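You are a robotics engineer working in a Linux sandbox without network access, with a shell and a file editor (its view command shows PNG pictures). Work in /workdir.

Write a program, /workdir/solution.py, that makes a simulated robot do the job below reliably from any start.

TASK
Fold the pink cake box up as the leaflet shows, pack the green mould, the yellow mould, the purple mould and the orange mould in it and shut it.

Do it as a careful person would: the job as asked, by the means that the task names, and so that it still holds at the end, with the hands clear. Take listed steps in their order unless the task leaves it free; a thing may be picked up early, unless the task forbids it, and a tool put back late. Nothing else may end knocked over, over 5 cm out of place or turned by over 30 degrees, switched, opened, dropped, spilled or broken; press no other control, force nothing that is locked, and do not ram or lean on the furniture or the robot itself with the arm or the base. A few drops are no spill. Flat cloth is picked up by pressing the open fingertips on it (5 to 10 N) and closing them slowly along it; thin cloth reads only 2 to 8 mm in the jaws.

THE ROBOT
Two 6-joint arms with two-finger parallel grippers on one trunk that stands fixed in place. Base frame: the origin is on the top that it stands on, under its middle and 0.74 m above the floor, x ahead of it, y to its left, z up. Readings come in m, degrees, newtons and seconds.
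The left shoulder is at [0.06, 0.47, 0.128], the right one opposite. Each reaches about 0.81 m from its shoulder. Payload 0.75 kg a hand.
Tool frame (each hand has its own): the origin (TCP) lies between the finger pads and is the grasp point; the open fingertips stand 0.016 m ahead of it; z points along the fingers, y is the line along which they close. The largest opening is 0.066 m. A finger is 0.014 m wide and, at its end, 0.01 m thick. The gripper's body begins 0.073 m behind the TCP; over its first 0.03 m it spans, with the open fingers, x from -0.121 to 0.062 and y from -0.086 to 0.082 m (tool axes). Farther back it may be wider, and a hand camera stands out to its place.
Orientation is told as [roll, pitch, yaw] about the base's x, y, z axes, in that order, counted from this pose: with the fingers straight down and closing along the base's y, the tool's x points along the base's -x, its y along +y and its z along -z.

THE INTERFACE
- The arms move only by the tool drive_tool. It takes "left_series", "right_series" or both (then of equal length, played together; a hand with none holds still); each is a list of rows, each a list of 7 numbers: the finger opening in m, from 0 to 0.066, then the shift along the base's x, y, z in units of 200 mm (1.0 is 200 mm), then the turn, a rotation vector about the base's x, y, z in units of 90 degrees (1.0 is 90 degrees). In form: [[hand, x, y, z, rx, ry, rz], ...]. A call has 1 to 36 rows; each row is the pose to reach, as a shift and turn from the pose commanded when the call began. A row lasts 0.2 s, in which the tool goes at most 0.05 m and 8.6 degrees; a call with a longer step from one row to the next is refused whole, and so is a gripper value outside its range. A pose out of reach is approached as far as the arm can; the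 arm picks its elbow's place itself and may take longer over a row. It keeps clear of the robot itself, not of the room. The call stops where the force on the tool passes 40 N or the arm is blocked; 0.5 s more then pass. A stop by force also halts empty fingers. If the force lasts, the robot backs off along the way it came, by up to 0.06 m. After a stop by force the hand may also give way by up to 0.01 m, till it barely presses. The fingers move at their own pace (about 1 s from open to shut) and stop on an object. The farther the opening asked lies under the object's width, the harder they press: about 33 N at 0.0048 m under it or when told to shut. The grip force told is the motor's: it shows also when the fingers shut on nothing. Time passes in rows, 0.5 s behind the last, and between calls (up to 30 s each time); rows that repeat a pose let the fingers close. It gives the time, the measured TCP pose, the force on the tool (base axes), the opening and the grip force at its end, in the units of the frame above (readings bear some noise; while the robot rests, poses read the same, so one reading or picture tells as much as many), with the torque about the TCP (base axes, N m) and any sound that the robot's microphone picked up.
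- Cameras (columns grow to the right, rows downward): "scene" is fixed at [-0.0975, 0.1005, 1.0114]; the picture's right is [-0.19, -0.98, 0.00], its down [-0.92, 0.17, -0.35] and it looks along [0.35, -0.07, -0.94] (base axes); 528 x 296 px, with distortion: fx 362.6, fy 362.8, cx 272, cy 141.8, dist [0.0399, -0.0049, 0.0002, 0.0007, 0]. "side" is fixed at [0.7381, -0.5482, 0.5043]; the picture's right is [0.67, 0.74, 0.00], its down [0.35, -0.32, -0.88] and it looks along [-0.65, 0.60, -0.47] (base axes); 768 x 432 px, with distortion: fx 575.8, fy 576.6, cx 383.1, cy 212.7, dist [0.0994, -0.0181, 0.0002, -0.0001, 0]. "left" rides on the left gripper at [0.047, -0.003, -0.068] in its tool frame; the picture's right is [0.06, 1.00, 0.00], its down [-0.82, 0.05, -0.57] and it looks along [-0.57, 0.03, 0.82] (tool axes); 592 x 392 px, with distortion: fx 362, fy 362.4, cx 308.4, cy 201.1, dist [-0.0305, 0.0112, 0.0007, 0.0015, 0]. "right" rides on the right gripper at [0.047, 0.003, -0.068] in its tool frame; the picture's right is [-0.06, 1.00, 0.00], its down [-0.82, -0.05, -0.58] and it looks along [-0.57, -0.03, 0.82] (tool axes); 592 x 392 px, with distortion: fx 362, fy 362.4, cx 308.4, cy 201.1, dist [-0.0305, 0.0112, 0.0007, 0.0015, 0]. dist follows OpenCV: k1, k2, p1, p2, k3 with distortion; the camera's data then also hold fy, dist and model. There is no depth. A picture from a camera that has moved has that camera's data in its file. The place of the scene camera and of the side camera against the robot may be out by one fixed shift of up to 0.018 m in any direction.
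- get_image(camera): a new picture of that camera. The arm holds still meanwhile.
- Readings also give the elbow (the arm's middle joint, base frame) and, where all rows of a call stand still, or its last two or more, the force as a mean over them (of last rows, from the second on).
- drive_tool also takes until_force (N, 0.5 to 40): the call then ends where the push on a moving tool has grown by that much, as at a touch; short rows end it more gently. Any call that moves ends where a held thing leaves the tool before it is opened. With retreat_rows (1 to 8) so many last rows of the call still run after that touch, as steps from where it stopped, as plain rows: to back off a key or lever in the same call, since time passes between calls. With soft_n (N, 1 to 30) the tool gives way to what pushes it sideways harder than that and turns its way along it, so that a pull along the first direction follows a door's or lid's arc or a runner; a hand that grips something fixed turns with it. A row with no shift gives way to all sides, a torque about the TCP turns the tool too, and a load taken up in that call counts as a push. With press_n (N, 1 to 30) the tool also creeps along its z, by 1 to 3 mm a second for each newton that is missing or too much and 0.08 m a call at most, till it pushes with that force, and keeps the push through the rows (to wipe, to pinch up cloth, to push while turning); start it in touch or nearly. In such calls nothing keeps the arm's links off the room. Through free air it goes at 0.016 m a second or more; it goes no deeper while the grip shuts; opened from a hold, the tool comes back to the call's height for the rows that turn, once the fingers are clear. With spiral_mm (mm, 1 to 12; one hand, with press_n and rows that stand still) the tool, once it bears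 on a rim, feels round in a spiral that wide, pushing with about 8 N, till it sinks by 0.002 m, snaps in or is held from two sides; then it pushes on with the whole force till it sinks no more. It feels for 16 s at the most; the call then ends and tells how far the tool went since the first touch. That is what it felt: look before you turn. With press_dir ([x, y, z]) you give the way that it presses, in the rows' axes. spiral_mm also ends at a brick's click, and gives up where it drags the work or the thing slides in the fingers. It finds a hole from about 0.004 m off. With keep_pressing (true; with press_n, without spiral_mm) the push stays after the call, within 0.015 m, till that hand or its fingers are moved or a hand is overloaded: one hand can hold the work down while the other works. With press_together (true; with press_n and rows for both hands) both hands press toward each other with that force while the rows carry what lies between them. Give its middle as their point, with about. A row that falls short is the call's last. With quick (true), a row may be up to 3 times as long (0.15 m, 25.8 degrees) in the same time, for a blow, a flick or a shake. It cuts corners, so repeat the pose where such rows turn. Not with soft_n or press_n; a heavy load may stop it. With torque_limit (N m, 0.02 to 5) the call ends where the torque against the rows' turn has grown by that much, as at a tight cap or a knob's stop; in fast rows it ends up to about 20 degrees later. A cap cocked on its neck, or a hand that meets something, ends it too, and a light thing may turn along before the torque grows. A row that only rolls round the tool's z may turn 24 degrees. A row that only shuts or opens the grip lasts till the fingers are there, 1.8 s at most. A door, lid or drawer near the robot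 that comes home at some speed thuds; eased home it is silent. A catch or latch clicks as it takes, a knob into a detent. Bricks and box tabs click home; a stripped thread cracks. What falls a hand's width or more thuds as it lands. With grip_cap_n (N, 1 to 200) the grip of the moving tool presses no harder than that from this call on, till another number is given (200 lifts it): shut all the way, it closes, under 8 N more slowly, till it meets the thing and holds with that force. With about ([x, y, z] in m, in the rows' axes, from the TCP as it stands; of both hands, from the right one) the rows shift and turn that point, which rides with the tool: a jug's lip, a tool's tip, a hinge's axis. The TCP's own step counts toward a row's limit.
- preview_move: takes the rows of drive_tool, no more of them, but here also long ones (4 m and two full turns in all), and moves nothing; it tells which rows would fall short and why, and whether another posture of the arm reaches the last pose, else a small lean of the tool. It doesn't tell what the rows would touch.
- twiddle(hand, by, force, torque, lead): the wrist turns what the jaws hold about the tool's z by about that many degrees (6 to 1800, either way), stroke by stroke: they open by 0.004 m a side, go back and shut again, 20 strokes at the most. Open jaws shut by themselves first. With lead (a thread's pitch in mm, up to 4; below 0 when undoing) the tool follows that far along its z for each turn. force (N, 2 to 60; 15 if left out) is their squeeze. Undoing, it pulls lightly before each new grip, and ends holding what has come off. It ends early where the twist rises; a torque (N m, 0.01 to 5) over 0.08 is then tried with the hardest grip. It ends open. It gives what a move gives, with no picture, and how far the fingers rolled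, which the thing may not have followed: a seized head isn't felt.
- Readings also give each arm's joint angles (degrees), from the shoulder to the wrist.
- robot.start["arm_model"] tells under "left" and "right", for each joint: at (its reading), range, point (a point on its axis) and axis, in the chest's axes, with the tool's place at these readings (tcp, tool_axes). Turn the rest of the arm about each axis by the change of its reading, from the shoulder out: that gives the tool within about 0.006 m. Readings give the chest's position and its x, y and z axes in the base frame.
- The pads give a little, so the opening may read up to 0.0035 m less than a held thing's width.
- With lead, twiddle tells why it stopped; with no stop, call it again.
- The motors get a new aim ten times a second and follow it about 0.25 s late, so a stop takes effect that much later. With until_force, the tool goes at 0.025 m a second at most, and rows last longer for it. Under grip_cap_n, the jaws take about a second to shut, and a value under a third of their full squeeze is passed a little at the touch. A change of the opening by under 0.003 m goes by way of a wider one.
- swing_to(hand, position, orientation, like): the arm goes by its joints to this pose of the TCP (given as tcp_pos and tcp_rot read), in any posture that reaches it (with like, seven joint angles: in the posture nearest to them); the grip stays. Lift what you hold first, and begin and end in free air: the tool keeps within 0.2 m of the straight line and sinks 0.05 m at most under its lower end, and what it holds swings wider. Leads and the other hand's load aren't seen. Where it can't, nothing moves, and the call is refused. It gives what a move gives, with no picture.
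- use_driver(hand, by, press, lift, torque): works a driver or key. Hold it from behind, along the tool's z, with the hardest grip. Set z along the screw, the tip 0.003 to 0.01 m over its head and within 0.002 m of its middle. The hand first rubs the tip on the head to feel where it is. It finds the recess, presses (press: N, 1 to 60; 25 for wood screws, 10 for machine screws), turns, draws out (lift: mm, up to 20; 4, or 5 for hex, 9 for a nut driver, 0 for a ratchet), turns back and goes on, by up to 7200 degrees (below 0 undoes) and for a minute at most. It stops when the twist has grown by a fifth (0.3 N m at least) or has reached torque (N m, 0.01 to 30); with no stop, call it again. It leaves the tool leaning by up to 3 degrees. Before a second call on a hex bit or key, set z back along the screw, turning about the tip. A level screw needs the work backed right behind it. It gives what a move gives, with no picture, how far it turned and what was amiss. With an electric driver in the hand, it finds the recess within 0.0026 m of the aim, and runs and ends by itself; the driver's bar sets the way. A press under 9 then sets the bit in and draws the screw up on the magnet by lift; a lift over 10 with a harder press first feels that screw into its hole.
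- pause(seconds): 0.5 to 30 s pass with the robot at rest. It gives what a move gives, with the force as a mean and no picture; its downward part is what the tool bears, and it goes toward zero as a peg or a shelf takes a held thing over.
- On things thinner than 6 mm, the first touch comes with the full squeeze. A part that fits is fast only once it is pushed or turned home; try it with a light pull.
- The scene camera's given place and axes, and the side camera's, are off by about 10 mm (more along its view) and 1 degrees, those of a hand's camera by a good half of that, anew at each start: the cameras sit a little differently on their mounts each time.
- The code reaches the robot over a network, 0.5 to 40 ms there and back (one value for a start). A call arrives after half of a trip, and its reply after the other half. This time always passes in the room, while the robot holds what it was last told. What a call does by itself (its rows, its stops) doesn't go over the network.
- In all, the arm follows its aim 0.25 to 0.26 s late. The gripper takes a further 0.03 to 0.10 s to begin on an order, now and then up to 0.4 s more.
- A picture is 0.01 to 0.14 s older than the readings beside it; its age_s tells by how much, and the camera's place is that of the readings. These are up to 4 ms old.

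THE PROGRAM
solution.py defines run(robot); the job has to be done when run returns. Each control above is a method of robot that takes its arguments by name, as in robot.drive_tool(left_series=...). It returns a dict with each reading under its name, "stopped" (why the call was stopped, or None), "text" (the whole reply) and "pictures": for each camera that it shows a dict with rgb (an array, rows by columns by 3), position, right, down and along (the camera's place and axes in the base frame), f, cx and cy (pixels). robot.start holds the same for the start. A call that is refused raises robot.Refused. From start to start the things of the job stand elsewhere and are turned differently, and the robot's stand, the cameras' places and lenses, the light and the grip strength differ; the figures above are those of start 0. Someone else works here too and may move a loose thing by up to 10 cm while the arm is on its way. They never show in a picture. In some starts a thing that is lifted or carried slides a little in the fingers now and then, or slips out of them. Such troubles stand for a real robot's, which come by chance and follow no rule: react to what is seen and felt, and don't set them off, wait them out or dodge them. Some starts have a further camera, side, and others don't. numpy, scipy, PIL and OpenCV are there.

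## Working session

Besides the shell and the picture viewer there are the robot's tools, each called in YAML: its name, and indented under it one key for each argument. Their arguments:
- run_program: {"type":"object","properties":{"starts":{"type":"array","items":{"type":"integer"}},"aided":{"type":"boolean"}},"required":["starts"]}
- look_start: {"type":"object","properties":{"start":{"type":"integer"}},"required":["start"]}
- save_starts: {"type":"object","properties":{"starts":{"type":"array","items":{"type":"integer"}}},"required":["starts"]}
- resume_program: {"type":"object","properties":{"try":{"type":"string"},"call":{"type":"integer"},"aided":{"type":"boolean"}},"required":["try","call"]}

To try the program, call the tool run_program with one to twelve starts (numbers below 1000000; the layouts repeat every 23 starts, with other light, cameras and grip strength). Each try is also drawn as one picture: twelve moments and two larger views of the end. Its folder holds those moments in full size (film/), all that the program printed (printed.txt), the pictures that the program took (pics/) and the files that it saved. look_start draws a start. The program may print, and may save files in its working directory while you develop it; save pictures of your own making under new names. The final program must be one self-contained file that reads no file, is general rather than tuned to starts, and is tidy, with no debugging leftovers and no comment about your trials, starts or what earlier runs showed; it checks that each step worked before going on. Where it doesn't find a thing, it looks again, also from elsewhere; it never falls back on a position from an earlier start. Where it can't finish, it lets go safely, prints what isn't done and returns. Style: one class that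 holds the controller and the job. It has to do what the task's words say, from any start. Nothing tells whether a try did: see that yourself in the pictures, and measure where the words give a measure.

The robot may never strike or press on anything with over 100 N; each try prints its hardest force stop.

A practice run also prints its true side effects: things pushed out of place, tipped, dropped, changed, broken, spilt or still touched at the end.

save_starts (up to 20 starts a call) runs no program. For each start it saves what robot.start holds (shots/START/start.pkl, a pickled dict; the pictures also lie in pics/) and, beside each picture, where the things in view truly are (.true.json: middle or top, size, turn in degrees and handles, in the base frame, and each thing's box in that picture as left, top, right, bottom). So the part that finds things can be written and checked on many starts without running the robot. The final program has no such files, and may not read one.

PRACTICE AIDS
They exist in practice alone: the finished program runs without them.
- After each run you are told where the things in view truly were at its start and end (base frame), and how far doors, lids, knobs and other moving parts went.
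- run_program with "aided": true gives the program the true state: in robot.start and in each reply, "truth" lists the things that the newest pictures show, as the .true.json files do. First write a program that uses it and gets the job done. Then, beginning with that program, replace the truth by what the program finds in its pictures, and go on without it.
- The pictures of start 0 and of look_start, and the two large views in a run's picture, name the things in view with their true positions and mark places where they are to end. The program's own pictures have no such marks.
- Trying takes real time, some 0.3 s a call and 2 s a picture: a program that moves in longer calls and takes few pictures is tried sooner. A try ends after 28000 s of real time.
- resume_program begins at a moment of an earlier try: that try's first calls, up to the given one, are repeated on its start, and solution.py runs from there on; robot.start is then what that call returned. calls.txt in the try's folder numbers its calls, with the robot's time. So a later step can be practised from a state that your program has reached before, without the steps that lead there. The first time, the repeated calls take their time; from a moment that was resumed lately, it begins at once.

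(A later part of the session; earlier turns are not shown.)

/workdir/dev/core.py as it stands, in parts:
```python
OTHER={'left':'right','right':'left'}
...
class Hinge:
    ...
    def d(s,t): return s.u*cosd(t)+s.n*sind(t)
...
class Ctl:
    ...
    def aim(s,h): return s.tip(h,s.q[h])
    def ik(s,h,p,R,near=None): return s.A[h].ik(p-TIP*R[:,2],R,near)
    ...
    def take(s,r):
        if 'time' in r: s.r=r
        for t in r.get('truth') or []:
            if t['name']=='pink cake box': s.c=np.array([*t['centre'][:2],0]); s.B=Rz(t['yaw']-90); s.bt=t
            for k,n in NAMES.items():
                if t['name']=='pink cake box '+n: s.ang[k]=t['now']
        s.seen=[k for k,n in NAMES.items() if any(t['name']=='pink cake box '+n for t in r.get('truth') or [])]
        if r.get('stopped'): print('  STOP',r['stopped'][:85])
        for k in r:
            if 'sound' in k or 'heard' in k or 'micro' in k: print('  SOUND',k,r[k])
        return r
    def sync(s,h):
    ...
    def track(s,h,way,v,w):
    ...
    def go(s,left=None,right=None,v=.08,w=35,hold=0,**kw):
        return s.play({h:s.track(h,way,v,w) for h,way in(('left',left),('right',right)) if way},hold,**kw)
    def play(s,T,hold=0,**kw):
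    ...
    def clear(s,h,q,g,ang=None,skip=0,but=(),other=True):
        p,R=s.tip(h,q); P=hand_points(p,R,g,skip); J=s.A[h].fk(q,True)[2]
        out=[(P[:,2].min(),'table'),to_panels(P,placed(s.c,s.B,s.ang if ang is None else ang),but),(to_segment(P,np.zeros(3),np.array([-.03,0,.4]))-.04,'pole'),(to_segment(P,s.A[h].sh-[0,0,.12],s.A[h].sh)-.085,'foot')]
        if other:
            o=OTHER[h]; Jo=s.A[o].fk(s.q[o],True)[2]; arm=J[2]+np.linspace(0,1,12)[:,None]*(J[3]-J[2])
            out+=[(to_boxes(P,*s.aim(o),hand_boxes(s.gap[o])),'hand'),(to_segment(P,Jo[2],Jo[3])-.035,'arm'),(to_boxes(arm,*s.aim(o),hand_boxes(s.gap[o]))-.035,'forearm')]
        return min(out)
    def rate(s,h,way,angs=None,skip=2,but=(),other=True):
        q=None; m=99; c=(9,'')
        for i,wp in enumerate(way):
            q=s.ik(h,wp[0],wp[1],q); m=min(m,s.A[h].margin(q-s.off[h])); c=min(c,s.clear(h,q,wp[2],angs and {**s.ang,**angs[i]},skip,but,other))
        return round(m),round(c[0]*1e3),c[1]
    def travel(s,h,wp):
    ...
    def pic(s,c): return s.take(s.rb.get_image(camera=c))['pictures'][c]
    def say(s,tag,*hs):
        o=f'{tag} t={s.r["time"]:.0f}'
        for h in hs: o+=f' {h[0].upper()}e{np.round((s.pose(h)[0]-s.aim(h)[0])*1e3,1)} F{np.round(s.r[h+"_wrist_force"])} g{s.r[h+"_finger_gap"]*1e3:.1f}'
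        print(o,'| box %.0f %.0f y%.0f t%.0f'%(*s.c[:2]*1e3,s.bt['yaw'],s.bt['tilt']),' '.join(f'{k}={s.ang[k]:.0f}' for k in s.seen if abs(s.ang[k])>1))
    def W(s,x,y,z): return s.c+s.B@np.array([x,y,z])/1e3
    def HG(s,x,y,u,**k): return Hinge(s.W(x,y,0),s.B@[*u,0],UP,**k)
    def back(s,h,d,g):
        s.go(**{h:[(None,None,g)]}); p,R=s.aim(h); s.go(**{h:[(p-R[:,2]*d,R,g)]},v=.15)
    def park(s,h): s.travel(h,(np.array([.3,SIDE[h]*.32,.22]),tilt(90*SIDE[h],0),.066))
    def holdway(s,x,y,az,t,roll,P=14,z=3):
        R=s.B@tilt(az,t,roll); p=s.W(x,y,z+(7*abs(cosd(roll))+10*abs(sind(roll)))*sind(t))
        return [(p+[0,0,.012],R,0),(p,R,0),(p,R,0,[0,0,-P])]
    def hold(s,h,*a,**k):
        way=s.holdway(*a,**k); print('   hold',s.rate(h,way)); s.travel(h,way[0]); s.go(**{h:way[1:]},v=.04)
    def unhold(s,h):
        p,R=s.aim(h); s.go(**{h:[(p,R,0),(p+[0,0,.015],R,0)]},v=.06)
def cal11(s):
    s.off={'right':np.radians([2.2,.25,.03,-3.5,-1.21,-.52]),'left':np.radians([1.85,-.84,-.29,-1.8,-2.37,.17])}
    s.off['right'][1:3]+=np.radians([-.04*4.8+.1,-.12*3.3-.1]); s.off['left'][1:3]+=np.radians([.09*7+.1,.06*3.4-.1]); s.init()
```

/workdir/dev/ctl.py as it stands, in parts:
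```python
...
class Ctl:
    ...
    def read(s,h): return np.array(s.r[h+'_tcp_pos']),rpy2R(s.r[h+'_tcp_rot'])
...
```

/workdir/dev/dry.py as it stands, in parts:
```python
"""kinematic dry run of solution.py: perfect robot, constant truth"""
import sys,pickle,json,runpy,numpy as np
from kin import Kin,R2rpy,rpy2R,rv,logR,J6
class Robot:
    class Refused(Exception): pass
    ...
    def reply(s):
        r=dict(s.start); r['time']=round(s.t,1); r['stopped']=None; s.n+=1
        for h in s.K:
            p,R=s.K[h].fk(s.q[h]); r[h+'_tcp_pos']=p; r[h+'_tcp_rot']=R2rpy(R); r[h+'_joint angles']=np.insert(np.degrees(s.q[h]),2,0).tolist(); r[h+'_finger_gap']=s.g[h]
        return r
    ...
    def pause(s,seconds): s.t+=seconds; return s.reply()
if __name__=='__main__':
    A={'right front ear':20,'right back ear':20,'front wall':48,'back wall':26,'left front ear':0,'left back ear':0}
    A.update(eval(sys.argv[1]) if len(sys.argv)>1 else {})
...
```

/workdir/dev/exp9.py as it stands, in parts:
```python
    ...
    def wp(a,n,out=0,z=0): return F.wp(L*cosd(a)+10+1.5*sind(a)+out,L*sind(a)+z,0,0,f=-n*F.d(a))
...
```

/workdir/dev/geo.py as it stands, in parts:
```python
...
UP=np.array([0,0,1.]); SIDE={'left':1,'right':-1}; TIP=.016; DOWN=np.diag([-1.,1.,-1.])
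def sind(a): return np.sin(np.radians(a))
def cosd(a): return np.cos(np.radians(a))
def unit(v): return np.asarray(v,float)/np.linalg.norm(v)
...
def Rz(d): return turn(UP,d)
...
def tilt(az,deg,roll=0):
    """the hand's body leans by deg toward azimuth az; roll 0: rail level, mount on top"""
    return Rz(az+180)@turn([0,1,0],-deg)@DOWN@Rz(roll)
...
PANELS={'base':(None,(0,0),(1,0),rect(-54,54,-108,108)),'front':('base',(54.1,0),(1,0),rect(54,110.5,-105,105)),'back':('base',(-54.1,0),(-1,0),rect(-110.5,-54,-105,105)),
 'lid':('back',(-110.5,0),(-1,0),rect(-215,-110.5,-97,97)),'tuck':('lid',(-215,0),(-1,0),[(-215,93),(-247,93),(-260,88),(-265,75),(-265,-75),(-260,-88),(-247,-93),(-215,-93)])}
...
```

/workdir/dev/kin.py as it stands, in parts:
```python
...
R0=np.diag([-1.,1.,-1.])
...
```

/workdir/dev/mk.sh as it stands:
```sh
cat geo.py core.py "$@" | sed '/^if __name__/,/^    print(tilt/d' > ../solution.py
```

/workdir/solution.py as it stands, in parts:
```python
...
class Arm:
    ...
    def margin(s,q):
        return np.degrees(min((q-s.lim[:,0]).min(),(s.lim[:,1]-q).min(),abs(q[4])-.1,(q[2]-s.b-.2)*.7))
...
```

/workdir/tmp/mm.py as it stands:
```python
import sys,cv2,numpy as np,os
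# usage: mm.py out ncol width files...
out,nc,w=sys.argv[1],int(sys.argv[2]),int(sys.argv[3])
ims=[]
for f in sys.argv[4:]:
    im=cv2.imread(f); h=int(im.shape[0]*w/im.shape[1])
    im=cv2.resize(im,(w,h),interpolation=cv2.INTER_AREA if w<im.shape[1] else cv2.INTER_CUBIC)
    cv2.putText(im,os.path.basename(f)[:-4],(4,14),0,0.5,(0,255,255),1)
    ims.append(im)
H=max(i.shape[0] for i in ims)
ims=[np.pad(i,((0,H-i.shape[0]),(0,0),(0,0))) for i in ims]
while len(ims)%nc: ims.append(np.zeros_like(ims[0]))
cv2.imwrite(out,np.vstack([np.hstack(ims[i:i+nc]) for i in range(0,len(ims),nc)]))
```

```bash
cd /workdir/dev; cat > exp10.py <<'E'
def push(F,L,a,rho,n=0):
    if a<90: return F.wp(L*cosd(a)+10+1.5*sind(a),min(L*sind(a),rho+1.5),0,0,f=-n*F.d(min(a,45)))
    return F.wp(rho*cosd(a)+1.5*sind(a)+10,1.5+rho*sind(a)-1.5*cosd(a),0,0)
def run(robot):
    s=Ctl(robot,pickle.load(open('/workdir/shots/11/start.pkl','rb'))); cal11(s); L,R='left','right'
    s.gap={L:0,R:0}; s.pic('scene')
    F=s.HG(77,-105,(0,-1),side=-1); P=lambda a,n=0:push(F,49,a,35,n)
    def to(a0,a1,n=0): s.go(right=[P(a,n*(a<50)) for a in np.linspace(a0,a1,2+int(abs(a1-a0)/8))[1:]],v=.06); s.say(f'to {a1}',R)
    s.go(right=[F.wp(49+14,3,0,0),F.wp(49+9,3,0,0),F.wp(49+9,3,0,0,f=-4*F.d(5)),P(25,4),P(45,3)],v=.05); s.say('45',R)
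    to(45,90); to(90,30)
    s.take(robot.pause(seconds=8)); s.say('wait',R)
    to(30,90); s.take(robot.pause(seconds=10)); s.say('held',R); to(90,30)
    to(30,90); to(90,30)
    to(30,130); to(130,50)
    to(50,160); s.pic('side'); to(160,60); s.take(robot.pause(seconds=8)); s.say('wait',R)
    to(60,172); s.take(robot.pause(seconds=3)); s.say('held',R); to(172,60)
    s.go(right=[F.wp(40,70,0,0),F.wp(-30,70,0,0),F.wp(-30,36,0,0)])
    def bk(a): return F.wp(35*cosd(a)-1.5*sind(a)-10,1.5+35*sind(a)+1.5*cosd(a),0,0)
    for a in(70,45,20,0):
        s.go(right=[bk(b) for b in np.linspace(90,a,6)],v=.08); s.say(f'back {a}',R)
        s.go(right=[bk(b) for b in np.linspace(a,90,6)]+[F.wp(-25,36,0,0)],v=.08); s.say(f'free',R)
E
sh mk.sh exp10.py
```

```text
(no output)
```

resume_program:
  try: "022_start11"
  call: 19
  aided: true

```text
start 11: the program ran to its end; ended at 111 s after 29 calls; force stops 0; side effects: cake box front is still touched; picture: runs/023_start11/film.png
truly, at the start (base frame, m): pink cake box middle [0.222, -0.118, 0.002], turned 89.0 degrees; mould middle [0.07, 0.339, 0.02], turned -129.0 degrees; pink cake box inside top [0.218, -0.118, 0.003], turned 89.0 degrees; mould middle [0.017, 0.274, 0.02], turned -122.0 degrees; mould middle [0.135, 0.286, 0.02], turned -115.0 degrees; mould middle [0.083, 0.221, 0.02], turned -108.0 degrees; pink cake box left inner wall middle [0.218, -0.317, 0.002], turned to 0.0 degrees (shut 90.0, open 0.0); pink cake box left front ear middle [0.3, -0.248, 0.002], turned to -0.0 degrees (shut 90.0, open 0.0); pink cake box left wall top middle [0.218, -0.286, 0.002], turned to 0.0 degrees (shut 90.0, open 0.0); pink cake box left outer wall middle [0.219, -0.255, 0.002],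 turned to -0.0 degrees (shut 90.0, open 0.0); small white board middle [0.076, 0.28, 0.005], turned -129.0 degrees; pink cake box right inner wall middle [0.226, 0.08, 0.002], turned to 0.0 degrees (shut 90.0, open 0.0); pink cake box left back ear middle [0.139, -0.245, 0.002], turned to 0.0 degrees (shut 90.0, open 0.0); pink cake box right wall top middle [0.225, 0.05, 0.002], turned to 0.0 degrees (shut 90.0, open 0.0); pink cake box front wall middle [0.304, -0.12, 0.002], turned to -0.0 degrees (shut 90.0, open 0.0); pink cake box right front ear middle [0.305, 0.009, 0.002], turned to -0.0 degrees (shut 90.0, open 0.0)
truly, at the end (base frame, m): pink cake box middle [0.224, -0.117, 0.002], turned 90.0 degrees; mould middle [0.07, 0.339, 0.02], turned -129.0 degrees; pink cake box inside top [0.22, -0.117, 0.003], turned 90.0 degrees; mould middle [0.017, 0.274, 0.02], turned -122.0 degrees; mould middle [0.135, 0.286, 0.02], turned -115.0 degrees; mould middle [0.083, 0.221, 0.02], turned -108.0 degrees; pink cake box front wall middle [0.305, -0.117, 0.002], turned to 0.0 degrees (shut 90.0, open 0.0); pink cake box left front ear middle [0.304, -0.245, 0.008], turned to 15.7 degrees (shut 90.0, open 0.0); pink cake box right front ear middle [0.304, 0.011, 0.002], turned to 0.0 degrees (shut 90.0, open 0.0); pink cake box left outer wall middle [0.224, -0.254, 0.002], turned to 0.1 degrees (shut 90.0, open 0.0); pink cake box left wall top middle [0.224, -0.285, 0.002], turned to 1.0 degrees (shut 90.0, open 0.0); pink cake box right outer wall middle [0.224, 0.019, 0.002], turned to 0.0 degrees (shut 90.0, open 0.0); pink cake box left inner wall middle [0.224, -0.316, 0.003], turned to 1.1 degrees (shut 90.0, open 0.0); pink cake box right wall top middle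 [0.224, 0.051, 0.002], turned to -0.0 degrees (shut 90.0, open 0.0); pink cake box left back ear middle [0.143, -0.246, 0.002], turned to 0.0 degrees (shut 90.0, open 0.0); pink cake box back wall middle [0.141, -0.117, 0.002], turned to -0.0 degrees (shut 90.0, open 0.0)
truly, parts that move: pink cake box left inner wall turns from 90 (shut) to 0 (open) degrees: 0 at the start, 0 to 1.3 on the way, 1.1 at the end; pink cake box left front ear turns from 90 (shut) to 0 (open) degrees: -0 at the start, -0 to 80 on the way, 15.7 at the end; pink cake box left wall top turns from 90 (shut) to 0 (open) degrees: 0 at the start, 0 to 1.2 on the way, 1 at the end; pink cake box left outer wall turns from 90 (shut) to 0 (open) degrees: -0 at the start, -0 to 2.9 on the way, 0.1 at the end; pink cake box right inner wall turns from 90 (shut) to 0 (open) degrees: 0 at the start, 0 to 0 on the way, 0 at the end; pink cake box left back ear turns from 90 (shut) to 0 (open) degrees: 0 at the start, 0 to 0 on the way, 0 at the end; pink cake box right wall top turns from 90 (shut) to 0 (open) degrees: 0 at the start, 0 to 0 on the way, -0 at the end; pink cake box front wall turns from 90 (shut) to 0 (open) degrees: -0 at the start, -0 to 0.1 on the way, 0 at the end
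45 t=30 Re[-0.3  2.  -0.7] F[ 0. -2. -6.] g0.3 | box 222 -118 y89 t0 fear-=43 top-=1 inner-=1
to 90 t=32 Re[ 1.2 -2.7 -0.2] F[-4. -6.  0.] g0.3 | box 224 -117 y90 t0 fear-=80 top-=1 inner-=1
to 30 t=34 Re[ 0.7 -0.5  0. ] F[-1.  1.  4.] g0.3 | box 224 -117 y90 t0 fear-=38 top-=1 inner-=1
wait t=43 Re[-0.2 -1.9 -1.5] F[-1. -1.  2.] g0.3 | box 224 -117 y90 t0 fear-=38 top-=1 inner-=1
to 90 t=45 Re[ 0.2  0.1 -0.7] F[-5. -5.  0.] g0.3 | box 224 -117 y90 t0 fear-=38 top-=1 inner-=1
held t=55 Re[ 0.9  1.4 -0.4] F[-3. -3. -0.] g0.3 | box 224 -117 y90 t0 fear-=38 top-=1 inner-=1
to 30 t=57 Re[-0.1 -0.3 -0. ] F[0. 2. 3.] g0.3 | box 224 -117 y90 t0 fear-=38 top-=1 inner-=1
to 90 t=60 Re[ 0.3 -1.9 -0.7] F[-6. -6.  0.] g0.3 | box 224 -117 y90 t0 fear-=38 top-=1 inner-=1
to 30 t=62 Re[-0.6  0.2 -0.7] F[-1.  1.  2.] g0.3 | box 224 -117 y90 t0 fear-=38 inner-=1
to 130 t=65 Re[ 0.3  0.9 -0.7] F[-5. -8.  0.] g0.3 | box 224 -117 y90 t0 fear-=38 inner-=1
to 50 t=68 Re[ 0.2 -0.3 -0.1] F[ 6.  6. -1.] g0.3 | box 224 -117 y90 t0 fear-=38 inner-=1
to 160 t=71 Re[ 1.7 -0.7 -0.1] F[-4. -8.  1.] g0.3 | box 224 -117 y90 t0 fear-=38 inner-=1
to 60 t=74 Re[-0.3  0.7  0.1] F[ 6.  5. -0.] g0.3 | box 224 -117 y90 t0 fear-=38 inner-=1
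wait t=82 Re[-0.2 -0.1  0. ] F[ 3.  5. -2.] g0.3 | box 224 -117 y90 t0 fear-=38 inner-=1
to 172 t=86 Re[ 1.5 -1.2 -0.9] F[-3. -6.  1.] g0.3 | box 224 -117 y90 t0 fear-=38 inner-=1
held t=90 Re[ 1.6 -0.7 -1.1] F[-2. -4.  2.] g0.3 | box 224 -117 y90 t0 fear-=38 inner-=1
to 60 t=93 Re[ 0.6  0.6 -0.2] F[ 6.  6. -1.] g0.3 | box 224 -117 y90 t0 fear-=38 inner-=1
back 70 t=98 Re[ 1.9 -0.9  0.5] F[ 6.  6. -3.] g0.3 | box 224 -117 y90 t0 fear-=38 inner-=1
free t=100 Re[-0.4 -1.  -0.1] F[-6. -6.  0.] g0.3 | box 224 -117 y90 t0 fear-=38 inner-=1
back 45 t=101 Re[ 0.1 -1.2  0.3] F[ 6.  7. -1.] g0.3 | box 224 -117 y90 t0 fear-=38 inner-=1
free t=103 Re[-0.5 -0.3 -0.1] F[-6. -7.  0.] g0.3 | box 224 -117 y90 t0 fear-=38 inner-=1
back 20 t=105 Re[ 0.8 -0.5 -0.4] F[0. 1. 4.] g0.3 | box 224 -117 y90 t0 fear-=16 inner-=1
free t=107 Re[-0.2 -0.6 -0.1] F[-4. -7. -1.] g0.3 | box 224 -117 y90 t0 fear-=28 inner-=1
back 0 t=109 Re[0.6 1.  0.8] F[-1.  2.  7.] g0.3 | box 224 -117 y90 t0 inner-=1
free t=111 Re[-0.5 -0.3  0.1] F[-6. -8.  0.] g0.3 | box 224 -117 y90 t0 fear-=16 inner-=1
```

```bash
cd /workdir/dev; cat > exp10.py <<'E'
def push(F,L,a,rho,n=0):
    if a<90: return F.wp(L*cosd(a)+10+1.5*sind(a),min(L*sind(a)-3*min(1,a/30),rho+1.5),0,0,f=-n*F.d(min(a,45)))
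    return F.wp(rho*cosd(a)+1.5*sind(a)+10,1.5+rho*sind(a)-1.5*cosd(a),0,0)
def run(robot):
    s=Ctl(robot,pickle.load(open('/workdir/shots/11/start.pkl','rb'))); cal11(s); L,R='left','right'
    s.gap={L:0,R:0}; s.pic('scene')
    F=s.HG(77,-105,(0,-1),side=-1); P=lambda a,n=0:push(F,49,a,35,n)
    def to(a0,a1,n=0): s.go(right=[P(a,n*(a<50)) for a in np.linspace(a0,a1,2+int(abs(a1-a0)/8))[1:]],v=.06); s.say(f'to {a1}',R)
    s.go(right=[F.wp(49+14,3,0,0),F.wp(49+9,3,0,0),F.wp(49+9,3,0,0,f=-4*F.d(5)),P(25,4),P(45,3)],v=.05)
    to(45,100); to(100,25)
    to(25,100); s.take(robot.pause(seconds=10)); s.say('held',R); to(100,25)
    to(25,130); to(130,40)
    to(40,160); s.pic('side'); to(160,50)
    to(50,175); s.take(robot.pause(seconds=3)); s.say('held',R); to(175,60)
    s.go(right=[F.wp(40,70,0,0),F.wp(-40,70,0,0),F.wp(-40,36,0,0)])
    def bk(a): return F.wp(35*cosd(a)-1.5*sind(a)-10,max(36*(a>90),1.5+35*sind(a)+1.5*cosd(a)),0,0)
    for a in(80,60,40):
        s.go(right=[bk(b) for b in np.linspace(120,a,6)],v=.05); s.say(f'back {a}',R)
        s.go(right=[bk(b) for b in np.linspace(a,120,6)],v=.08); s.say(f'free',R)
E
sh mk.sh exp10.py
```

```text
(no output)
```

resume_program:
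  try: "022_start11"
  call: 19
  aided: true

```text
start 11: the program ran to its end; ended at 88 s after 23 calls; force stops 0; side effects: cake box front is still touched; picture: runs/024_start11/film.png
truly, at the start (base frame, m): pink cake box middle [0.222, -0.118, 0.002], turned 89.0 degrees; mould middle [0.07, 0.339, 0.02], turned -129.0 degrees; pink cake box inside top [0.218, -0.118, 0.003], turned 89.0 degrees; mould middle [0.017, 0.274, 0.02], turned -122.0 degrees; mould middle [0.135, 0.286, 0.02], turned -115.0 degrees; mould middle [0.083, 0.221, 0.02], turned -108.0 degrees; pink cake box left inner wall middle [0.218, -0.317, 0.002], turned to 0.0 degrees (shut 90.0, open 0.0); pink cake box left front ear middle [0.3, -0.248, 0.002], turned to -0.0 degrees (shut 90.0, open 0.0); pink cake box left wall top middle [0.218, -0.286, 0.002], turned to 0.0 degrees (shut 90.0, open 0.0); pink cake box left outer wall middle [0.219, -0.255, 0.002], turned to -0.0 degrees (shut 90.0, open 0.0); small white board middle [0.076, 0.28, 0.005], turned -129.0 degrees; pink cake box right inner wall middle [0.226, 0.08, 0.002], turned to 0.0 degrees (shut 90.0, open 0.0); pink cake box left back ear middle [0.139, -0.245, 0.002], turned to 0.0 degrees (shut 90.0, open 0.0); pink cake box right wall top middle [0.225, 0.05, 0.002], turned to 0.0 degrees (shut 90.0, open 0.0); pink cake box front wall middle [0.304, -0.12, 0.002], turned to -0.0 degrees (shut 90.0, open 0.0); pink cake box right front ear middle [0.305, 0.009, 0.002], turned to -0.0 degrees (shut 90.0, open 0.0)
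truly, at the end (base frame, m): pink cake box middle [0.225, -0.115, 0.002], turned 89.0 degrees; mould middle [0.07, 0.339, 0.02], turned -129.0 degrees; pink cake box inside top [0.221, -0.115, 0.003], turned 89.0 degrees; mould middle [0.017, 0.274, 0.02], turned -122.0 degrees; mould middle [0.135, 0.286, 0.02], turned -115.0 degrees; mould middle [0.083, 0.221, 0.02], turned -108.0 degrees; pink cake box front wall middle [0.306, -0.117, 0.002], turned to 0.0 degrees (shut 90.0, open 0.0); pink cake box left front ear middle [0.303, -0.231, 0.023], turned to 67.1 degrees (shut 90.0, open 0.0); pink cake box right front ear middle [0.307, 0.012, 0.002], turned to 0.3 degrees (shut 90.0, open 0.0); pink cake box left outer wall middle [0.222, -0.252, 0.002], turned to 0.0 degrees (shut 90.0, open 0.0); pink cake box left wall top middle [0.222, -0.283, 0.002], turned to 1.0 degrees (shut 90.0, open 0.0); pink cake box right outer wall middle [0.227, 0.021, 0.002], turned to 0.3 degrees (shut 90.0, open 0.0); pink cake box left inner wall middle [0.221, -0.314, 0.003], turned to 1.1 degrees (shut 90.0, open 0.0); pink cake box right wall top middle [0.227, 0.052, 0.002], turned to -0.0 degrees (shut 90.0, open 0.0); pink cake box left back ear middle [0.142, -0.243, 0.002], turned to 0.0 degrees (shut 90.0, open 0.0); pink cake box back wall middle [0.142, -0.114, 0.002], turned to -0.0 degrees (shut 90.0, open 0.0)
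truly, parts that move: pink cake box left inner wall turns from 90 (shut) to 0 (open) degrees: 0 at the start, 0 to 1.3 on the way, 1.1 at the end; pink cake box left front ear turns from 90 (shut) to 0 (open) degrees: -0 at the start, -0 to 172 on the way, 67.1 at the end; pink cake box left wall top turns from 90 (shut) to 0 (open) degrees: 0 at the start, 0 to 1.2 on the way, 1 at the end; pink cake box left outer wall turns from 90 (shut) to 0 (open) degrees: -0 at the start, -0 to 0.2 on the way, 0 at the end; pink cake box right inner wall turns from 90 (shut) to 0 (open) degrees: 0 at the start, 0 to 0 on the way, 0 at the end; pink cake box left back ear turns from 90 (shut) to 0 (open) degrees: 0 at the start, 0 to 0 on the way, 0 at the end; pink cake box right wall top turns from 90 (shut) to 0 (open) degrees: 0 at the start, 0 to 0 on the way, -0 at the end; pink cake box front wall turns from 90 (shut) to 0 (open) degrees: -0 at the start, -0 to -0 on the way, 0 at the end
to 100 t=32 Re[ 1.4 -1.6 -0.1] F[-5. -7.  1.] g0.3 | box 222 -118 y89 t0 fear-=91 top-=1 inner-=1
to 25 t=35 Re[ 0.  -0.4 -0.1] F[0. 2. 4.] g0.3 | box 222 -118 y89 t0 fear-=44 top-=1 inner-=1
to 100 t=37 Re[ 0.9 -2.  -0.2] F[-4. -7.  1.] g0.3 | box 222 -118 y89 t0 fear-=90 top-=1 inner-=1
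held t=48 Re[ 1.3 -0.4 -0.4] F[-3. -4.  1.] g0.3 | box 222 -118 y89 t0 fear-=93 top-=1 inner-=1
to 25 t=50 Re[ 0.  -1.3 -0.5] F[0. 1. 2.] g0.3 | box 222 -118 y89 t0 fear-=54 top-=1 inner-=1
to 130 t=54 Re[1.2 0.2 0.3] F[-4. -6.  2.] g0.3 | box 222 -118 y89 t0 fear-=125 top-=1 inner-=1
to 40 t=57 Re[-0.5  0.2  0.8] F[3. 4. 1.] g0.3 | box 222 -118 y89 t0 fear-=62 top-=1 inner-=1
to 160 t=60 Re[0.2 1.  0.9] F[-5. -6.  3.] g0.3 | box 222 -118 y89 t0 fear-=158 top-=1 inner-=1
to 50 t=64 Re[ 0.9 -0.1  0.3] F[ 5.  6. -2.] g0.3 | box 222 -118 y89 t0 fear-=80 top-=1 inner-=1
to 175 t=68 Re[1.8 0.7 1.3] F[ 2. -2.  7.] g0.3 | box 222 -118 y89 t0 fear-=172 top-=1 inner-=1
held t=71 Re[1.8 0.7 1.3] F[-3. -4.  5.] g0.3 | box 222 -118 y89 t0 fear-=172 top-=1 inner-=1
to 60 t=74 Re[0.6 0.4 0.5] F[ 6.  5. -2.] g0.3 | box 222 -118 y89 t0 fear-=99 top-=1 inner-=1
back 80 t=79 Re[0.3 0.6 1. ] F[ 6.  7. -2.] g0.3 | box 225 -115 y89 t0 fear-=74 inner-=1
free t=81 Re[ 1.  -2.7 -0.5] F[-5. -8. -1.] g0.3 | box 225 -115 y89 t0 fear-=79 inner-=1
back 60 t=83 Re[1.3 0.5 0.1] F[ 7.  7. -3.] g0.3 | box 225 -115 y89 t0 fear-=54 inner-=1
free t=84 Re[ 1.1 -2.5 -0.9] F[ -5. -10.  -1.] g0.3 | box 225 -115 y89 t0 fear-=79 inner-=1
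back 40 t=86 Re[ 0.3 -0.3  0.6] F[ 5.  6. -3.] g0.3 | box 225 -115 y89 t0 fear-=35 inner-=1
free t=88 Re[ 0.1 -3.  -0.5] F[-6. -9. -0.] g0.3 | box 225 -115 y89 t0 fear-=67 inner-=1
```

```bash
cd /workdir/dev; python3 - <<'E'
import re
s=open('core.py').read()
s=s.replace("""        for k in r:
            if 'sound' in k or 'heard' in k or 'micro' in k: print('  SOUND',k,r[k])
""","""        for l in r.get('text','').splitlines():
            if any(w in l for w in('click','thud','sound','crack')): print('  SOUND',l[:120])
""")
s=s.replace("""    def hold(s,h,*a,**k):
        way=s.holdway(*a,**k); print('   hold',s.rate(h,way)); s.travel(h,way[0]); s.go(**{h:way[1:]},v=.04)""","""    def hold(s,h,*a,**k):
        way=s.holdway(*a,**k); s.chk('hold',h,way); s.travel(h,way[0]); s.go(**{h:way[1:]},v=.04)
    def chk(s,tag,h,way,**k):
        r=s.rate(h,way,**k)
        if DRY or r[0]<8 or r[1]<6: print('   ',tag,h,r)
    def do(s,h,way,**k): return s.go(**{h:way},**k)
    def wait(s,t): s.take(s.rb.pause(seconds=t))""")
s="import sys\nDRY='dry' in sys.argv[0]\n"+s
open('core.py','w').write(s)
E
cat > job.py <<'E'
L,R='left','right'; SG={1:'+',-1:'-'}; HAND={1:L,-1:R}; HOME=np.array([.25,-.14,0])
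def span(a,b,step): return np.linspace(a,b,2+int(abs(b-a)/step))[1:]
class Job(Ctl):
    def guess(s,**a):
        s.ang.update({k.replace('P','+').replace('M','-'):v for k,v in a.items()})
    def drag(s,c,yaw,N=5):
        y0=np.degrees(np.arctan2(s.B[1,0],s.B[0,0])); c0=s.c; W={}
        for k,h in HAND.items():
            P=np.array([-.015,k*.13,.005]); R0=tilt(90*k,15,90*k)
            ps=[(c0+t*(c-c0)+Rz(y0+t*(yaw-y0))@P,Rz((y0+t*(yaw-y0))/2)@R0) for t in np.linspace(0,1,7)]
            W[h]=[(ps[0][0]+[0,0,.015],ps[0][1],0),(*ps[0],0),(*ps[0],0,[0,0,-N])]+[(p,Q,0,.4*N*unit(p-o[0])-N*UP) for (p,Q),o in zip(ps[1:],ps)]+[(*ps[-1],0),(ps[-1][0]+[0,0,.02],ps[-1][1],0)]
            s.chk('drag',h,W[h]); s.travel(h,W[h][0])
        s.go(**{h:W[h][1:3] for h in W},v=.04); s.say('down',L,R)
        n=max(len(s.track(h,W[h][3:-2],.05,30)) for h in W); T={h:s.track(h,W[h][3:-2],.05,30) for h in W}
        s.play(T); s.say('dragged',L,R); s.go(**{h:W[h][-2:] for h in W},v=.05)
        if DRY: s.c=c; s.B=Rz(yaw)
    def back_ear(s,k,N=6,top=165):
        h=HAND[k]; o=OTHER[h]; F=s.HG(-78,105*k,(0,k),side=k)
        def P(a,n=0):
            if a<90: return F.wp(49*cosd(a)+10+1.5*sind(a),min(49*sind(a)-3*min(1,a/30),36.5),0,0,f=-n*F.d(min(a,45)))
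            return F.wp(35*cosd(a)+1.5*sind(a)+10,1.5+35*sind(a)-1.5*cosd(a),0,0)
        s.travel(h,F.wp(63,60,0,0)); s.hold(o,-82,-60*k,-90*k,25,180)
        over=[P(a,N*(a<50)*(1-a/90)) for a in span(0,top,8)]
        s.chk('ear',h,over,but=list(PANELS))
        s.do(h,[F.wp(62,10,0,0)]); s.do(h,[F.wp(62,.3,0,0),F.wp(59,.3,0,0),F.wp(59,.3,0,0,f=-N*F.u)],v=.03); s.say('ear in',h)
        s.do(h,over,v=.06); s.wait(3); s.say('ear over',h)
        s.do(h,[P(a) for a in span(top,65,15)]+[F.wp(45,70,0,0)],v=.1); s.unhold(o); s.say('ear free'); s.guess(**{'bear'+SG[k]:s.ang.get('bear'+SG[k],0) if not DRY else 88})
    def front_wall(s,top=138,wait=20):
        E=s.HG(-80,105,(0,1),side=1); F=s.HG(54.1,-45,(1,0),side=1,lean=20); r=38; lift=np.array([0,0,.06])
        s.travel(R,F.on(95,42,40))
        way=[E.wp(0,65,0,36),E.wp(0,25,0,36)]; s.chk('handle',L,way); s.travel(L,way[0]); s.do(L,way[1:]); s.do(L,[E.wp(0,25,0,0)]); s.do(L,[(None,None,0)],hold=2)
        p,Q=s.aim(L); s.do(L,[(p+lift,Q,0)]); s.say('lifted',L); s.pic('side')
        way=[F.wp(75,30,-45,40),F.wp(42,22,-45,40)]; s.chk('scoop',R,way+[F.on(r,a,3) for a in span(45,top,10)],but=list(PANELS),other=False)
        s.do(R,way); s.do(R,[F.wp(42,24,-45,14)]); s.say('under',R); s.pic('side')
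        s.back(L,.06,.03); s.do(R,[F.wp(42,26,-45,0)]); s.do(R,[(None,None,0)],hold=2); s.say('pinched',R); s.pic('side')
        s.travel(L,(s.W(0,230,110),s.B@tilt(90,0,90),0))
        on=lambda a:F.on(r,a,3,shut=True,f=4)
        s.do(R,[on(a) for a in span(45,90,10)]); s.say('90',R)
        s.do(R,[on(a) for a in span(90,top,10)]); s.say('top',R); s.pic('side'); s.wait(wait)
        s.do(R,[on(a) for a in span(top,90,10)]); s.say('90',R); s.guess(front=90) if DRY else 0
    def front_ear(s,k,top=158):
        h=HAND[k]; Q=s.B@DOWN
        def P(e,rho=32,out=0):
            n=1.5+out+8*abs(cosd(e))+10*abs(sind(e)); return (s.W(54.1-rho*sind(e)+n*cosd(e),k*(105+rho*cosd(e)+n*sind(e)),28),Q,0)
        a=P(0,out=10); way=[(a[0]+[0,0,.045],Q,0),a]+[P(e) for e in span(0,top,12)]
        s.chk('front ear',h,way); s.travel(h,way[0]); s.do(h,way[1:],v=.07); s.wait(3); s.say('ear over',h)
        s.do(h,[P(e) for e in span(top,70,20)]+[(P(70)[0]+[0,0,.045],Q,0)],v=.1); s.say('ear free',h)
        if DRY: s.ang['fear'+SG[k]]=88
E
cat > e11.py <<'E'
def run(robot):
    s=Job(robot); cal11(s)
    s.park(R); s.pic('scene')
    s.drag(HOME,0); s.say('home')
    s.back_ear(-1); s.back_ear(1)
    s.front_wall(); s.front_ear(1); s.pic('side')
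E
python3 - <<'E'
s=open('/workdir/dev/dry.py').read()
s=s.replace("r=dict(s.start); r['time']","r=dict(s.start); r.pop('truth'); r['time']").replace("A={'right front ear':20,'right back ear':20,'front wall':48,'back wall':26,'left front ear':0,'left back ear':0}","A={}")
open('/workdir/dev/dry.py','w').write(s)
E
sh mk.sh job.py e11.py; python3 dry.py | grep -v ' t='
```

```text
    scoop right (-72, 11, 'table')
  !! joint margin right -72.3
  !! joint margin right -65.2
118.29999999999997 47
```

```bash
cd /workdir/dev; sed -i "s/^DRY=.*/DRY='kin' in sys.modules/" core.py; sh mk.sh job.py e11.py; python3 dry.py | grep -v ' t='
cat > t1.py <<'E'
import runpy,dry,numpy as np
g=runpy.run_path('../solution.py'); globals().update(g)
rb=dry.Robot(11); s=Job(rb); cal11(s); s.c=HOME; s.B=np.eye(3)
for side in(1,-1):
  for lean in(0,20,35):
    F=s.HG(54.1,-45,(1,0),side=side,lean=lean); q=None
    print(side,lean)
    for a in(45,70,90,115,138):
        w=F.on(38,a,3); q=s.ik(R,*w[:2],q); print('  ',a,np.degrees(q).round(),round(s.A[R].margin(q)),s.clear(R,q,.003,{'front':a},2,['front'],False))
E
python3 t1.py
```

```text
    drag left (40, 25, 'outer+')
    drag right (19, 25, 'inner-')
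    hold left (14, 20, 'back')
    ear right (29, 31, 'hand')
    hold right (17, 0, 'bear-')
    ear left (26, 31, 'hand')
    handle left (30, 15, 'bear+')
    scoop right (-76, 11, 'table')
  !! joint margin right -75.5
  !! joint margin right -67.6
    front ear left (13, 1, 'fear+')
119.49999999999996 47
1 0
   45 [ 34.  41.  75.  24. 102. 121.] 24 (np.float64(0.030491378028648524), 'table')
   70 [ 41.  23.  95.  13.  78. 126.] 47 (np.float64(0.034000000000000044), 'fear-')
   90 [ 49.  11. 110.   0.  59. 139.] 36 (np.float64(0.034000000000000044), 'fear-')
   115 [ 64.   5. 125. -33.  44. 177.] -2 (np.float64(0.03399999999999996), 'fear-')
   138 [ 79.  10. 133. -69.  52. 222.] -47 (np.float64(0.01956913201651892), 'back')
1 20
   45 [ 27.  34.  90.  37.  89. 113.] 36 (np.float64(0.020519105553237008), 'fear-')
   70 [ 33.  16. 108.  31.  64. 111.] 54 (np.float64(0.020519105553237063), 'fear-')
   90 [ 41.   4. 122.  23.  42. 115.] 36 (np.float64(0.02051910555323698), 'fear-')
   115 [ 56.  -3. 138. -29.  17. 167.] 8 (np.float64(0.02051910555323684), 'fear-')
   138 [  73.    3.  148. -106.   36.  250.] -75 (np.float64(0.01094283413022128), 'back')
1 35
   45 [ 22.  31. 101.  49.  81. 104.] 39 (np.float64(0.01018740808946944), 'table')
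   70 [ 27.  14. 117.  48.  59.  93.] 53 (np.float64(0.01185432499691666), 'fear-')
   90 [ 33.   3. 131.  52.  37.  83.] 32 (np.float64(0.011854324996916688), 'fear-')
   115 [ 46.  -4. 146. 110.   9.  21.] 3 (np.float64(0.011854324996916521), 'fear-')
   138 [ 62.   3. 156.  27. -37. 106.] 22 (np.float64(0.0003556156447807662), 'bear-')
-1 0
   45 [ 34.  41.  75.  24. 102. -59.] 24 (np.float64(0.030491378028648538), 'table')
   70 [ 41.  23.  95.  13.  78. -54.] 47 (np.float64(0.034000000000000044), 'fear-')
   90 [ 49.  11. 110.   0.  59. -41.] 53 (np.float64(0.034000000000000044), 'fear-')
   115 [ 64.   5. 125. -33.  44.  -3.] 38 (np.float64(0.03399999999999996), 'fear-')
   138 [ 79.  10. 133. -69.  52.  42.] 45 (np.float64(0.019569132016518935), 'back')
-1 20
   45 [ 27.  34.  90.  37.  89. -67.] 36 (np.float64(0.020519105553237008), 'fear-')
   70 [ 33.  16. 108.  31.  64. -69.] 54 (np.float64(0.020519105553237063), 'fear-')
   90 [ 41.   4. 122.  23.  42. -65.] 36 (np.float64(0.02051910555323698), 'fear-')
   115 [ 56.  -3. 138. -29.  17. -13.] 11 (np.float64(0.020519105553236897), 'fear-')
   138 [  73.    3.  148. -106.   36.   70.] 30 (np.float64(0.010942834130221266), 'back')
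-1 35
   45 [ 22.  31. 101.  49.  81. -76.] 39 (np.float64(0.01018740808946944), 'table')
   70 [ 27.  14. 117.  48.  59. -87.] 53 (np.float64(0.01185432499691666), 'fear-')
   90 [ 33.   3. 131.  52.  37. -97.] 32 (np.float64(0.011854324996916688), 'fear-')
   115 [  46.   -4.  146.  110.    9. -159.] 3 (np.float64(0.011854324996916549), 'fear-')
   138 [ 62.   3. 156.  27. -37. -74.] 22 (np.float64(0.0003556156447807662), 'bear-')
```

```bash
cd /workdir/dev; cat > srch.py <<'E'
import runpy,dry,numpy as np
from itertools import product
g=runpy.run_path('../solution.py'); globals().update(g)
rb=dry.Robot(11); s=Job(rb); cal11(s); s.c=HOME.copy(); s.B=np.eye(3)
def pair(h,way,oway,angs=None,but=()):
    o=OTHER[h]; m=99; c=(9,''); qo=None
    for i,w in enumerate(oway):
        qo=s.q[o]=s.ik(o,w[0],w[1],qo); s.gap[o]=w[2]
        for wp in way:
            q=s.ik(h,wp[0],wp[1]); m=min(m,s.A[h].margin(q)); c=min(c,s.clear(h,q,wp[2],{**s.ang,**(angs[i] if angs else {})},2,but))
    return round(m),round(c[0]*1e3),c[1]
E
cat > t1.py <<'E'
from srch import *
for k,ang in((1,{'bear-':88}),(-1,{})):
    s.ang=ang; F=s.HG(-78,105*k,(0,k),side=k); ow=[F.wp(59,0,0,0),F.wp(10,36,0,0),F.wp(-24,10,0,0)]; out=[]
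    for y,az,t,roll in product((35,50,65),range(0,-151,-30),(15,25,35),(0,90,180,270)):
        r=pair(HAND[-k],s.holdway(-82,-y*k,az*k,t,roll)[1:2],ow,but=['back','base']); out.append((min(r[0],r[1]),y,az*k,t,roll,r))
    print(*sorted(out)[-6:],sep='\n')
E
python3 t1.py
```

```text
(11, 50, -150, 35, 270, (28, 11, 'bear-'))
(11, 50, -30, 35, 0, (43, 11, 'bear-'))
(12, 50, -150, 25, 180, (25, 12, 'hand'))
(13, 50, -150, 35, 0, (27, 13, 'hand'))
(13, 50, -150, 35, 180, (27, 13, 'table'))
(14, 65, 0, 35, 270, (51, 14, 'bear-'))
(21, 65, 30, 25, 0, (26, 21, 'hand'))
(21, 65, 60, 35, 270, (37, 21, 'bear+'))
(22, 65, 30, 25, 270, (26, 22, 'hand'))
(22, 65, 30, 35, 270, (26, 22, 'bear+'))
(22, 65, 60, 25, 180, (35, 22, 'bear+'))
(23, 65, 30, 25, 180, (26, 23, 'table'))
```

```bash
cd /workdir/dev; python3 - <<'E'
s=open('job.py').read()
s=s.replace("s.hold(o,-82,-60*k,-90*k,25,180)","s.hold(o,*((-82,-62,0,33,270) if k>0 else (-82,60,90,25,180)))")
s=s.replace("F=s.HG(54.1,-45,(1,0),side=1,lean=20)","F=s.HG(54.1,-25,(1,0),side=-1)")
s=s.replace("""s.do(R,[on(a) for a in span(top,90,10)]); s.say('90',R); s.guess(front=90) if DRY else 0
""","""s.do(R,[on(a) for a in span(top,90,10)]); s.back(R,.05,.03); s.say('90',R); s.guess(front=85) if DRY else 0
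    def grab_front(s,h,P=8):
        k=SIDE[h]; F=s.HG(54.1,50*k,(1,0),side=-k,lean=-20*k); way=[F.on(75,90,30),F.on(38,90,30)]
        s.chk('grab',h,way); s.travel(h,way[0]); s.do(h,way[1:]); s.do(h,[F.on(38,90,0)]); s.do(h,[F.on(38,90,0,f=P)],hold=1); s.say('grabbed',h)
""")
open('job.py','w').write(s)
E
sed -i 's/s.front_wall(); s.front_ear(1)/s.front_wall(); s.pic("scene"); s.grab_front(R); s.front_ear(1)/' e11.py
sh mk.sh job.py e11.py; python3 dry.py | grep -v ' t='
```

```text
    drag left (40, 25, 'outer+')
    drag right (19, 25, 'inner-')
    hold left (14, 20, 'back')
    ear right (29, 31, 'hand')
    hold right (48, 17, 'bear-')
    ear left (26, 16, 'hand')
    handle left (30, 15, 'bear+')
    scoop right (13, 17, 'table')
    grab right (38, 9, 'front')
    front ear left (13, 2, 'fear+')
129.49999999999994 53
```

run_program:
  starts: [11]
  aided: true

```text
start 11: the program ran to its end; ended at 135 s after 62 calls; force stops 0; side effects: none; picture: runs/025_start11/film.png
truly, at the start (base frame, m): pink cake box middle [0.222, -0.118, 0.002], turned 89.0 degrees; mould middle [0.07, 0.339, 0.02], turned -129.0 degrees; pink cake box inside top [0.218, -0.118, 0.003], turned 89.0 degrees; mould middle [0.017, 0.274, 0.02], turned -122.0 degrees; mould middle [0.135, 0.286, 0.02], turned -115.0 degrees; mould middle [0.083, 0.221, 0.02], turned -108.0 degrees; pink cake box left inner wall middle [0.218, -0.317, 0.002], turned to 0.0 degrees (shut 90.0, open 0.0); pink cake box left front ear middle [0.3, -0.248, 0.002], turned to -0.0 degrees (shut 90.0, open 0.0); pink cake box left wall top middle [0.218, -0.286, 0.002], turned to 0.0 degrees (shut 90.0, open 0.0); pink cake box left outer wall middle [0.219, -0.255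, 0.002], turned to -0.0 degrees (shut 90.0, open 0.0); small white board middle [0.076, 0.28, 0.005], turned -129.0 degrees; pink cake box right inner wall middle [0.226, 0.08, 0.002], turned to 0.0 degrees (shut 90.0, open 0.0); pink cake box left back ear middle [0.139, -0.245, 0.002], turned to 0.0 degrees (shut 90.0, open 0.0); pink cake box right wall top middle [0.225, 0.05, 0.002], turned to 0.0 degrees (shut 90.0, open 0.0); pink cake box front wall middle [0.304, -0.12, 0.002], turned to -0.0 degrees (shut 90.0, open 0.0); pink cake box right front ear middle [0.305, 0.009, 0.002], turned to -0.0 degrees (shut 90.0, open 0.0)
truly, at the end (base frame, m): pink cake box middle [0.244, -0.132, 0.002], turned 90.0 degrees; mould middle [0.07, 0.339, 0.02], turned -129.0 degrees; pink cake box inside top [0.24, -0.132, 0.003], turned 90.0 degrees; mould middle [0.017, 0.274, 0.02], turned -122.0 degrees; mould middle [0.135, 0.286, 0.02], turned -115.0 degrees; mould middle [0.083, 0.221, 0.02], turned -108.0 degrees; pink cake box left front ear middle [0.323, -0.261, 0.002], turned to 0.1 degrees (shut 90.0, open 0.0); pink cake box front wall middle [0.325, -0.132, 0.002], turned to 1.2 degrees (shut 90.0, open 0.0); pink cake box left outer wall middle [0.243, -0.268, 0.002], turned to -0.2 degrees (shut 90.0, open 0.0); pink cake box right outer wall middle [0.245, 0.005, 0.002], turned to 0.2 degrees (shut 90.0, open 0.0); pink cake box right wall top middle [0.245, 0.036, 0.002], turned to 0.6 degrees (shut 90.0, open 0.0); pink cake box right front ear middle [0.325, -0.004, 0.002], turned to 0.0 degrees (shut 90.0, open 0.0); pink cake box right inner wall middle [0.245, 0.067, 0.002], turned to 0.3 degrees (shut 90.0, open 0.0); pink cake box left wall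 top middle [0.242, -0.3, 0.002], turned to 0.6 degrees (shut 90.0, open 0.0); pink cake box right back ear middle [0.164, -0.024, 0.026], turned to 84.3 degrees (shut 90.0, open 0.0); pink cake box left inner wall middle [0.242, -0.33, 0.002], turned to 0.4 degrees (shut 90.0, open 0.0)
truly, parts that move: pink cake box left inner wall turns from 90 (shut) to 0 (open) degrees: 0 at the start, 0 to 0.4 on the way, 0.4 at the end; pink cake box left front ear turns from 90 (shut) to 0 (open) degrees: -0 at the start, -0 to 0.1 on the way, 0.1 at the end; pink cake box left wall top turns from 90 (shut) to 0 (open) degrees: 0 at the start, 0 to 0.6 on the way, 0.6 at the end; pink cake box left outer wall turns from 90 (shut) to 0 (open) degrees: -0 at the start, -0.2 to 0.2 on the way, -0.2 at the end; pink cake box right inner wall turns from 90 (shut) to 0 (open) degrees: 0 at the start, 0 to 0.3 on the way, 0.3 at the end; pink cake box left back ear turns from 90 (shut) to 0 (open) degrees: 0 at the start, 0 to 14.2 on the way, 14.2 at the end; pink cake box right wall top turns from 90 (shut) to 0 (open) degrees: 0 at the start, 0 to 0.6 on the way, 0.6 at the end; pink cake box front wall turns from 90 (shut) to 0 (open) degrees: -0 at the start, -0.9 to 4.7 on the way, 1.2 at the end
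down t=10 Le[-2.9 -0.6 -0.1] F[1. 0. 9.] g0.2 Re[-0.8 -0.1 -0.2] F[-1. -4. 15.] g0.1 | box 222 -118 y89 t0 
dragged t=12 Le[-3.3 -0.7  0. ] F[-8. 11.  7.] g0.2 Re[-1.9  2.9  0.4] F[-8.  1. 10.] g0.1 | box 247 -135 y90 t0 
home t=13 | box 247 -135 y90 t0 
ear in t=27 Re[-0.1 -2.6  0.8] F[ -8. -22.  24.] g0.1 | box 247 -135 y90 t0 
ear over t=35 Re[1.2 0.3 0.6] F[ 0. -6.  1.] g0.1 | box 248 -131 y90 t0 bear-=14
ear free t=39 | box 248 -134 y90 t0 bear-=14
ear in t=48 Le[ 1.6 -1.4  0.6] F[-5. 21.  2.] g0.2 | box 248 -134 y90 t0 bear-=14
ear over t=56 Le[ 1.  -1.4  1.1] F[-2. 12.  0.] g0.2 | box 249 -134 y90 t0 bear+=163 bear-=14
ear free t=60 | box 248 -134 y90 t0 bear+=93 bear-=14
lifted t=71 Le[-2.2 -0.3 -4.7] F[-0. -2. -9.] g2.0 | box 249 -131 y91 t6 lid=-15 bear+=84
under t=74 Re[-0.4 -1.6  1.5] F[ 2.  0. -0.] g15.3 | box 246 -132 y91 t11 front=5 back=-9 lid=-16 bear+=84
  STOP stopped in row 2 (right hand): the held thing left the tool; the commanded pose is no
pinched t=80 Re[ 1.7 -3.1  0.5] F[-6. -2. -1.] g0.0 | box 244 -132 y90 t0 front=1 bear+=84 wing+=1
90 t=87 Re[ 1.6 -7.8 -8.9] F[ 7.  6. -2.] g0.0 | box 244 -132 y90 t0 front=1 bear-=14
top t=89 Re[  0.9  -8.2 -11.3] F[1. 2. 3.] g0.0 | box 244 -132 y90 t0 front=1 bear-=14
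90 t=114 Re[ 4.  -6.7 -5.1] F[ 1.  1. -5.] g29.6 | box 244 -132 y90 t0 front=1 bear+=84
grabbed t=122 Re[ -0.5 -12.6 -14.6] F[1. 1. 4.] g0.1 | box 244 -132 y90 t0 front=1 bear-=14
ear over t=133 Le[1.3 1.1 0.4] F[-4.  8. -0.] g0.0 | box 244 -132 y90 t0 front=1 bear+=84
ear free t=136 Le[0.8 0.9 0.9] F[-1.  0. -5.] g0.0 | box 244 -132 y90 t0 front=1 bear+=84
```

```bash
cd /workdir; ls runs/025_start11/pics/*side.png; python3 tmp/mm.py tmp/v.png 2 768 $(ls runs/025_start11/pics/*side.png | sed -n 2,5p); sed -n 8,45p runs/025_start11/calls.txt | tr '\n' ';'
```

```text
runs/025_start11/pics/000_side.png
runs/025_start11/pics/044_side.png
runs/025_start11/pics/048_side.png
runs/025_start11/pics/056_side.png
runs/025_start11/pics/061_side.png
runs/025_start11/pics/078_side.png
8 11.9 s drive_tool;9 13.2 s drive_tool;10 17.2 s drive_tool;11 22.2 s drive_tool;12 23.7 s drive_tool;13 25.3 s drive_tool;14 26.8 s drive_tool;15 31.6 s drive_tool;16 35.1 s pause;17 37.5 s drive_tool;18 39.0 s drive_tool;19 41.2 s drive_tool;20 43.5 s drive_tool;21 45.0 s drive_tool;22 46.5 s drive_tool;23 48.2 s drive_tool;24 53.0 s drive_tool;25 56.5 s pause;26 58.8 s drive_tool;27 60.3 s drive_tool;28 63.8 s drive_tool;29 66.0 s drive_tool;30 67.1 s drive_tool;31 68.9 s drive_tool;32 70.0 s drive_tool;33 71.3 s drive_tool;34 71.3 s get_image;35 73.1 s drive_tool;36 74.2 s drive_tool;37 74.2 s get_image;38 75.7 s drive_tool;39 76.4 s swing_to;40 77.3 s drive_tool;41 78.2 s drive_tool;42 79.2 s drive_tool;43 80.3 s drive_tool;44 80.3 s get_image;45 84.0 s drive_tool;
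```

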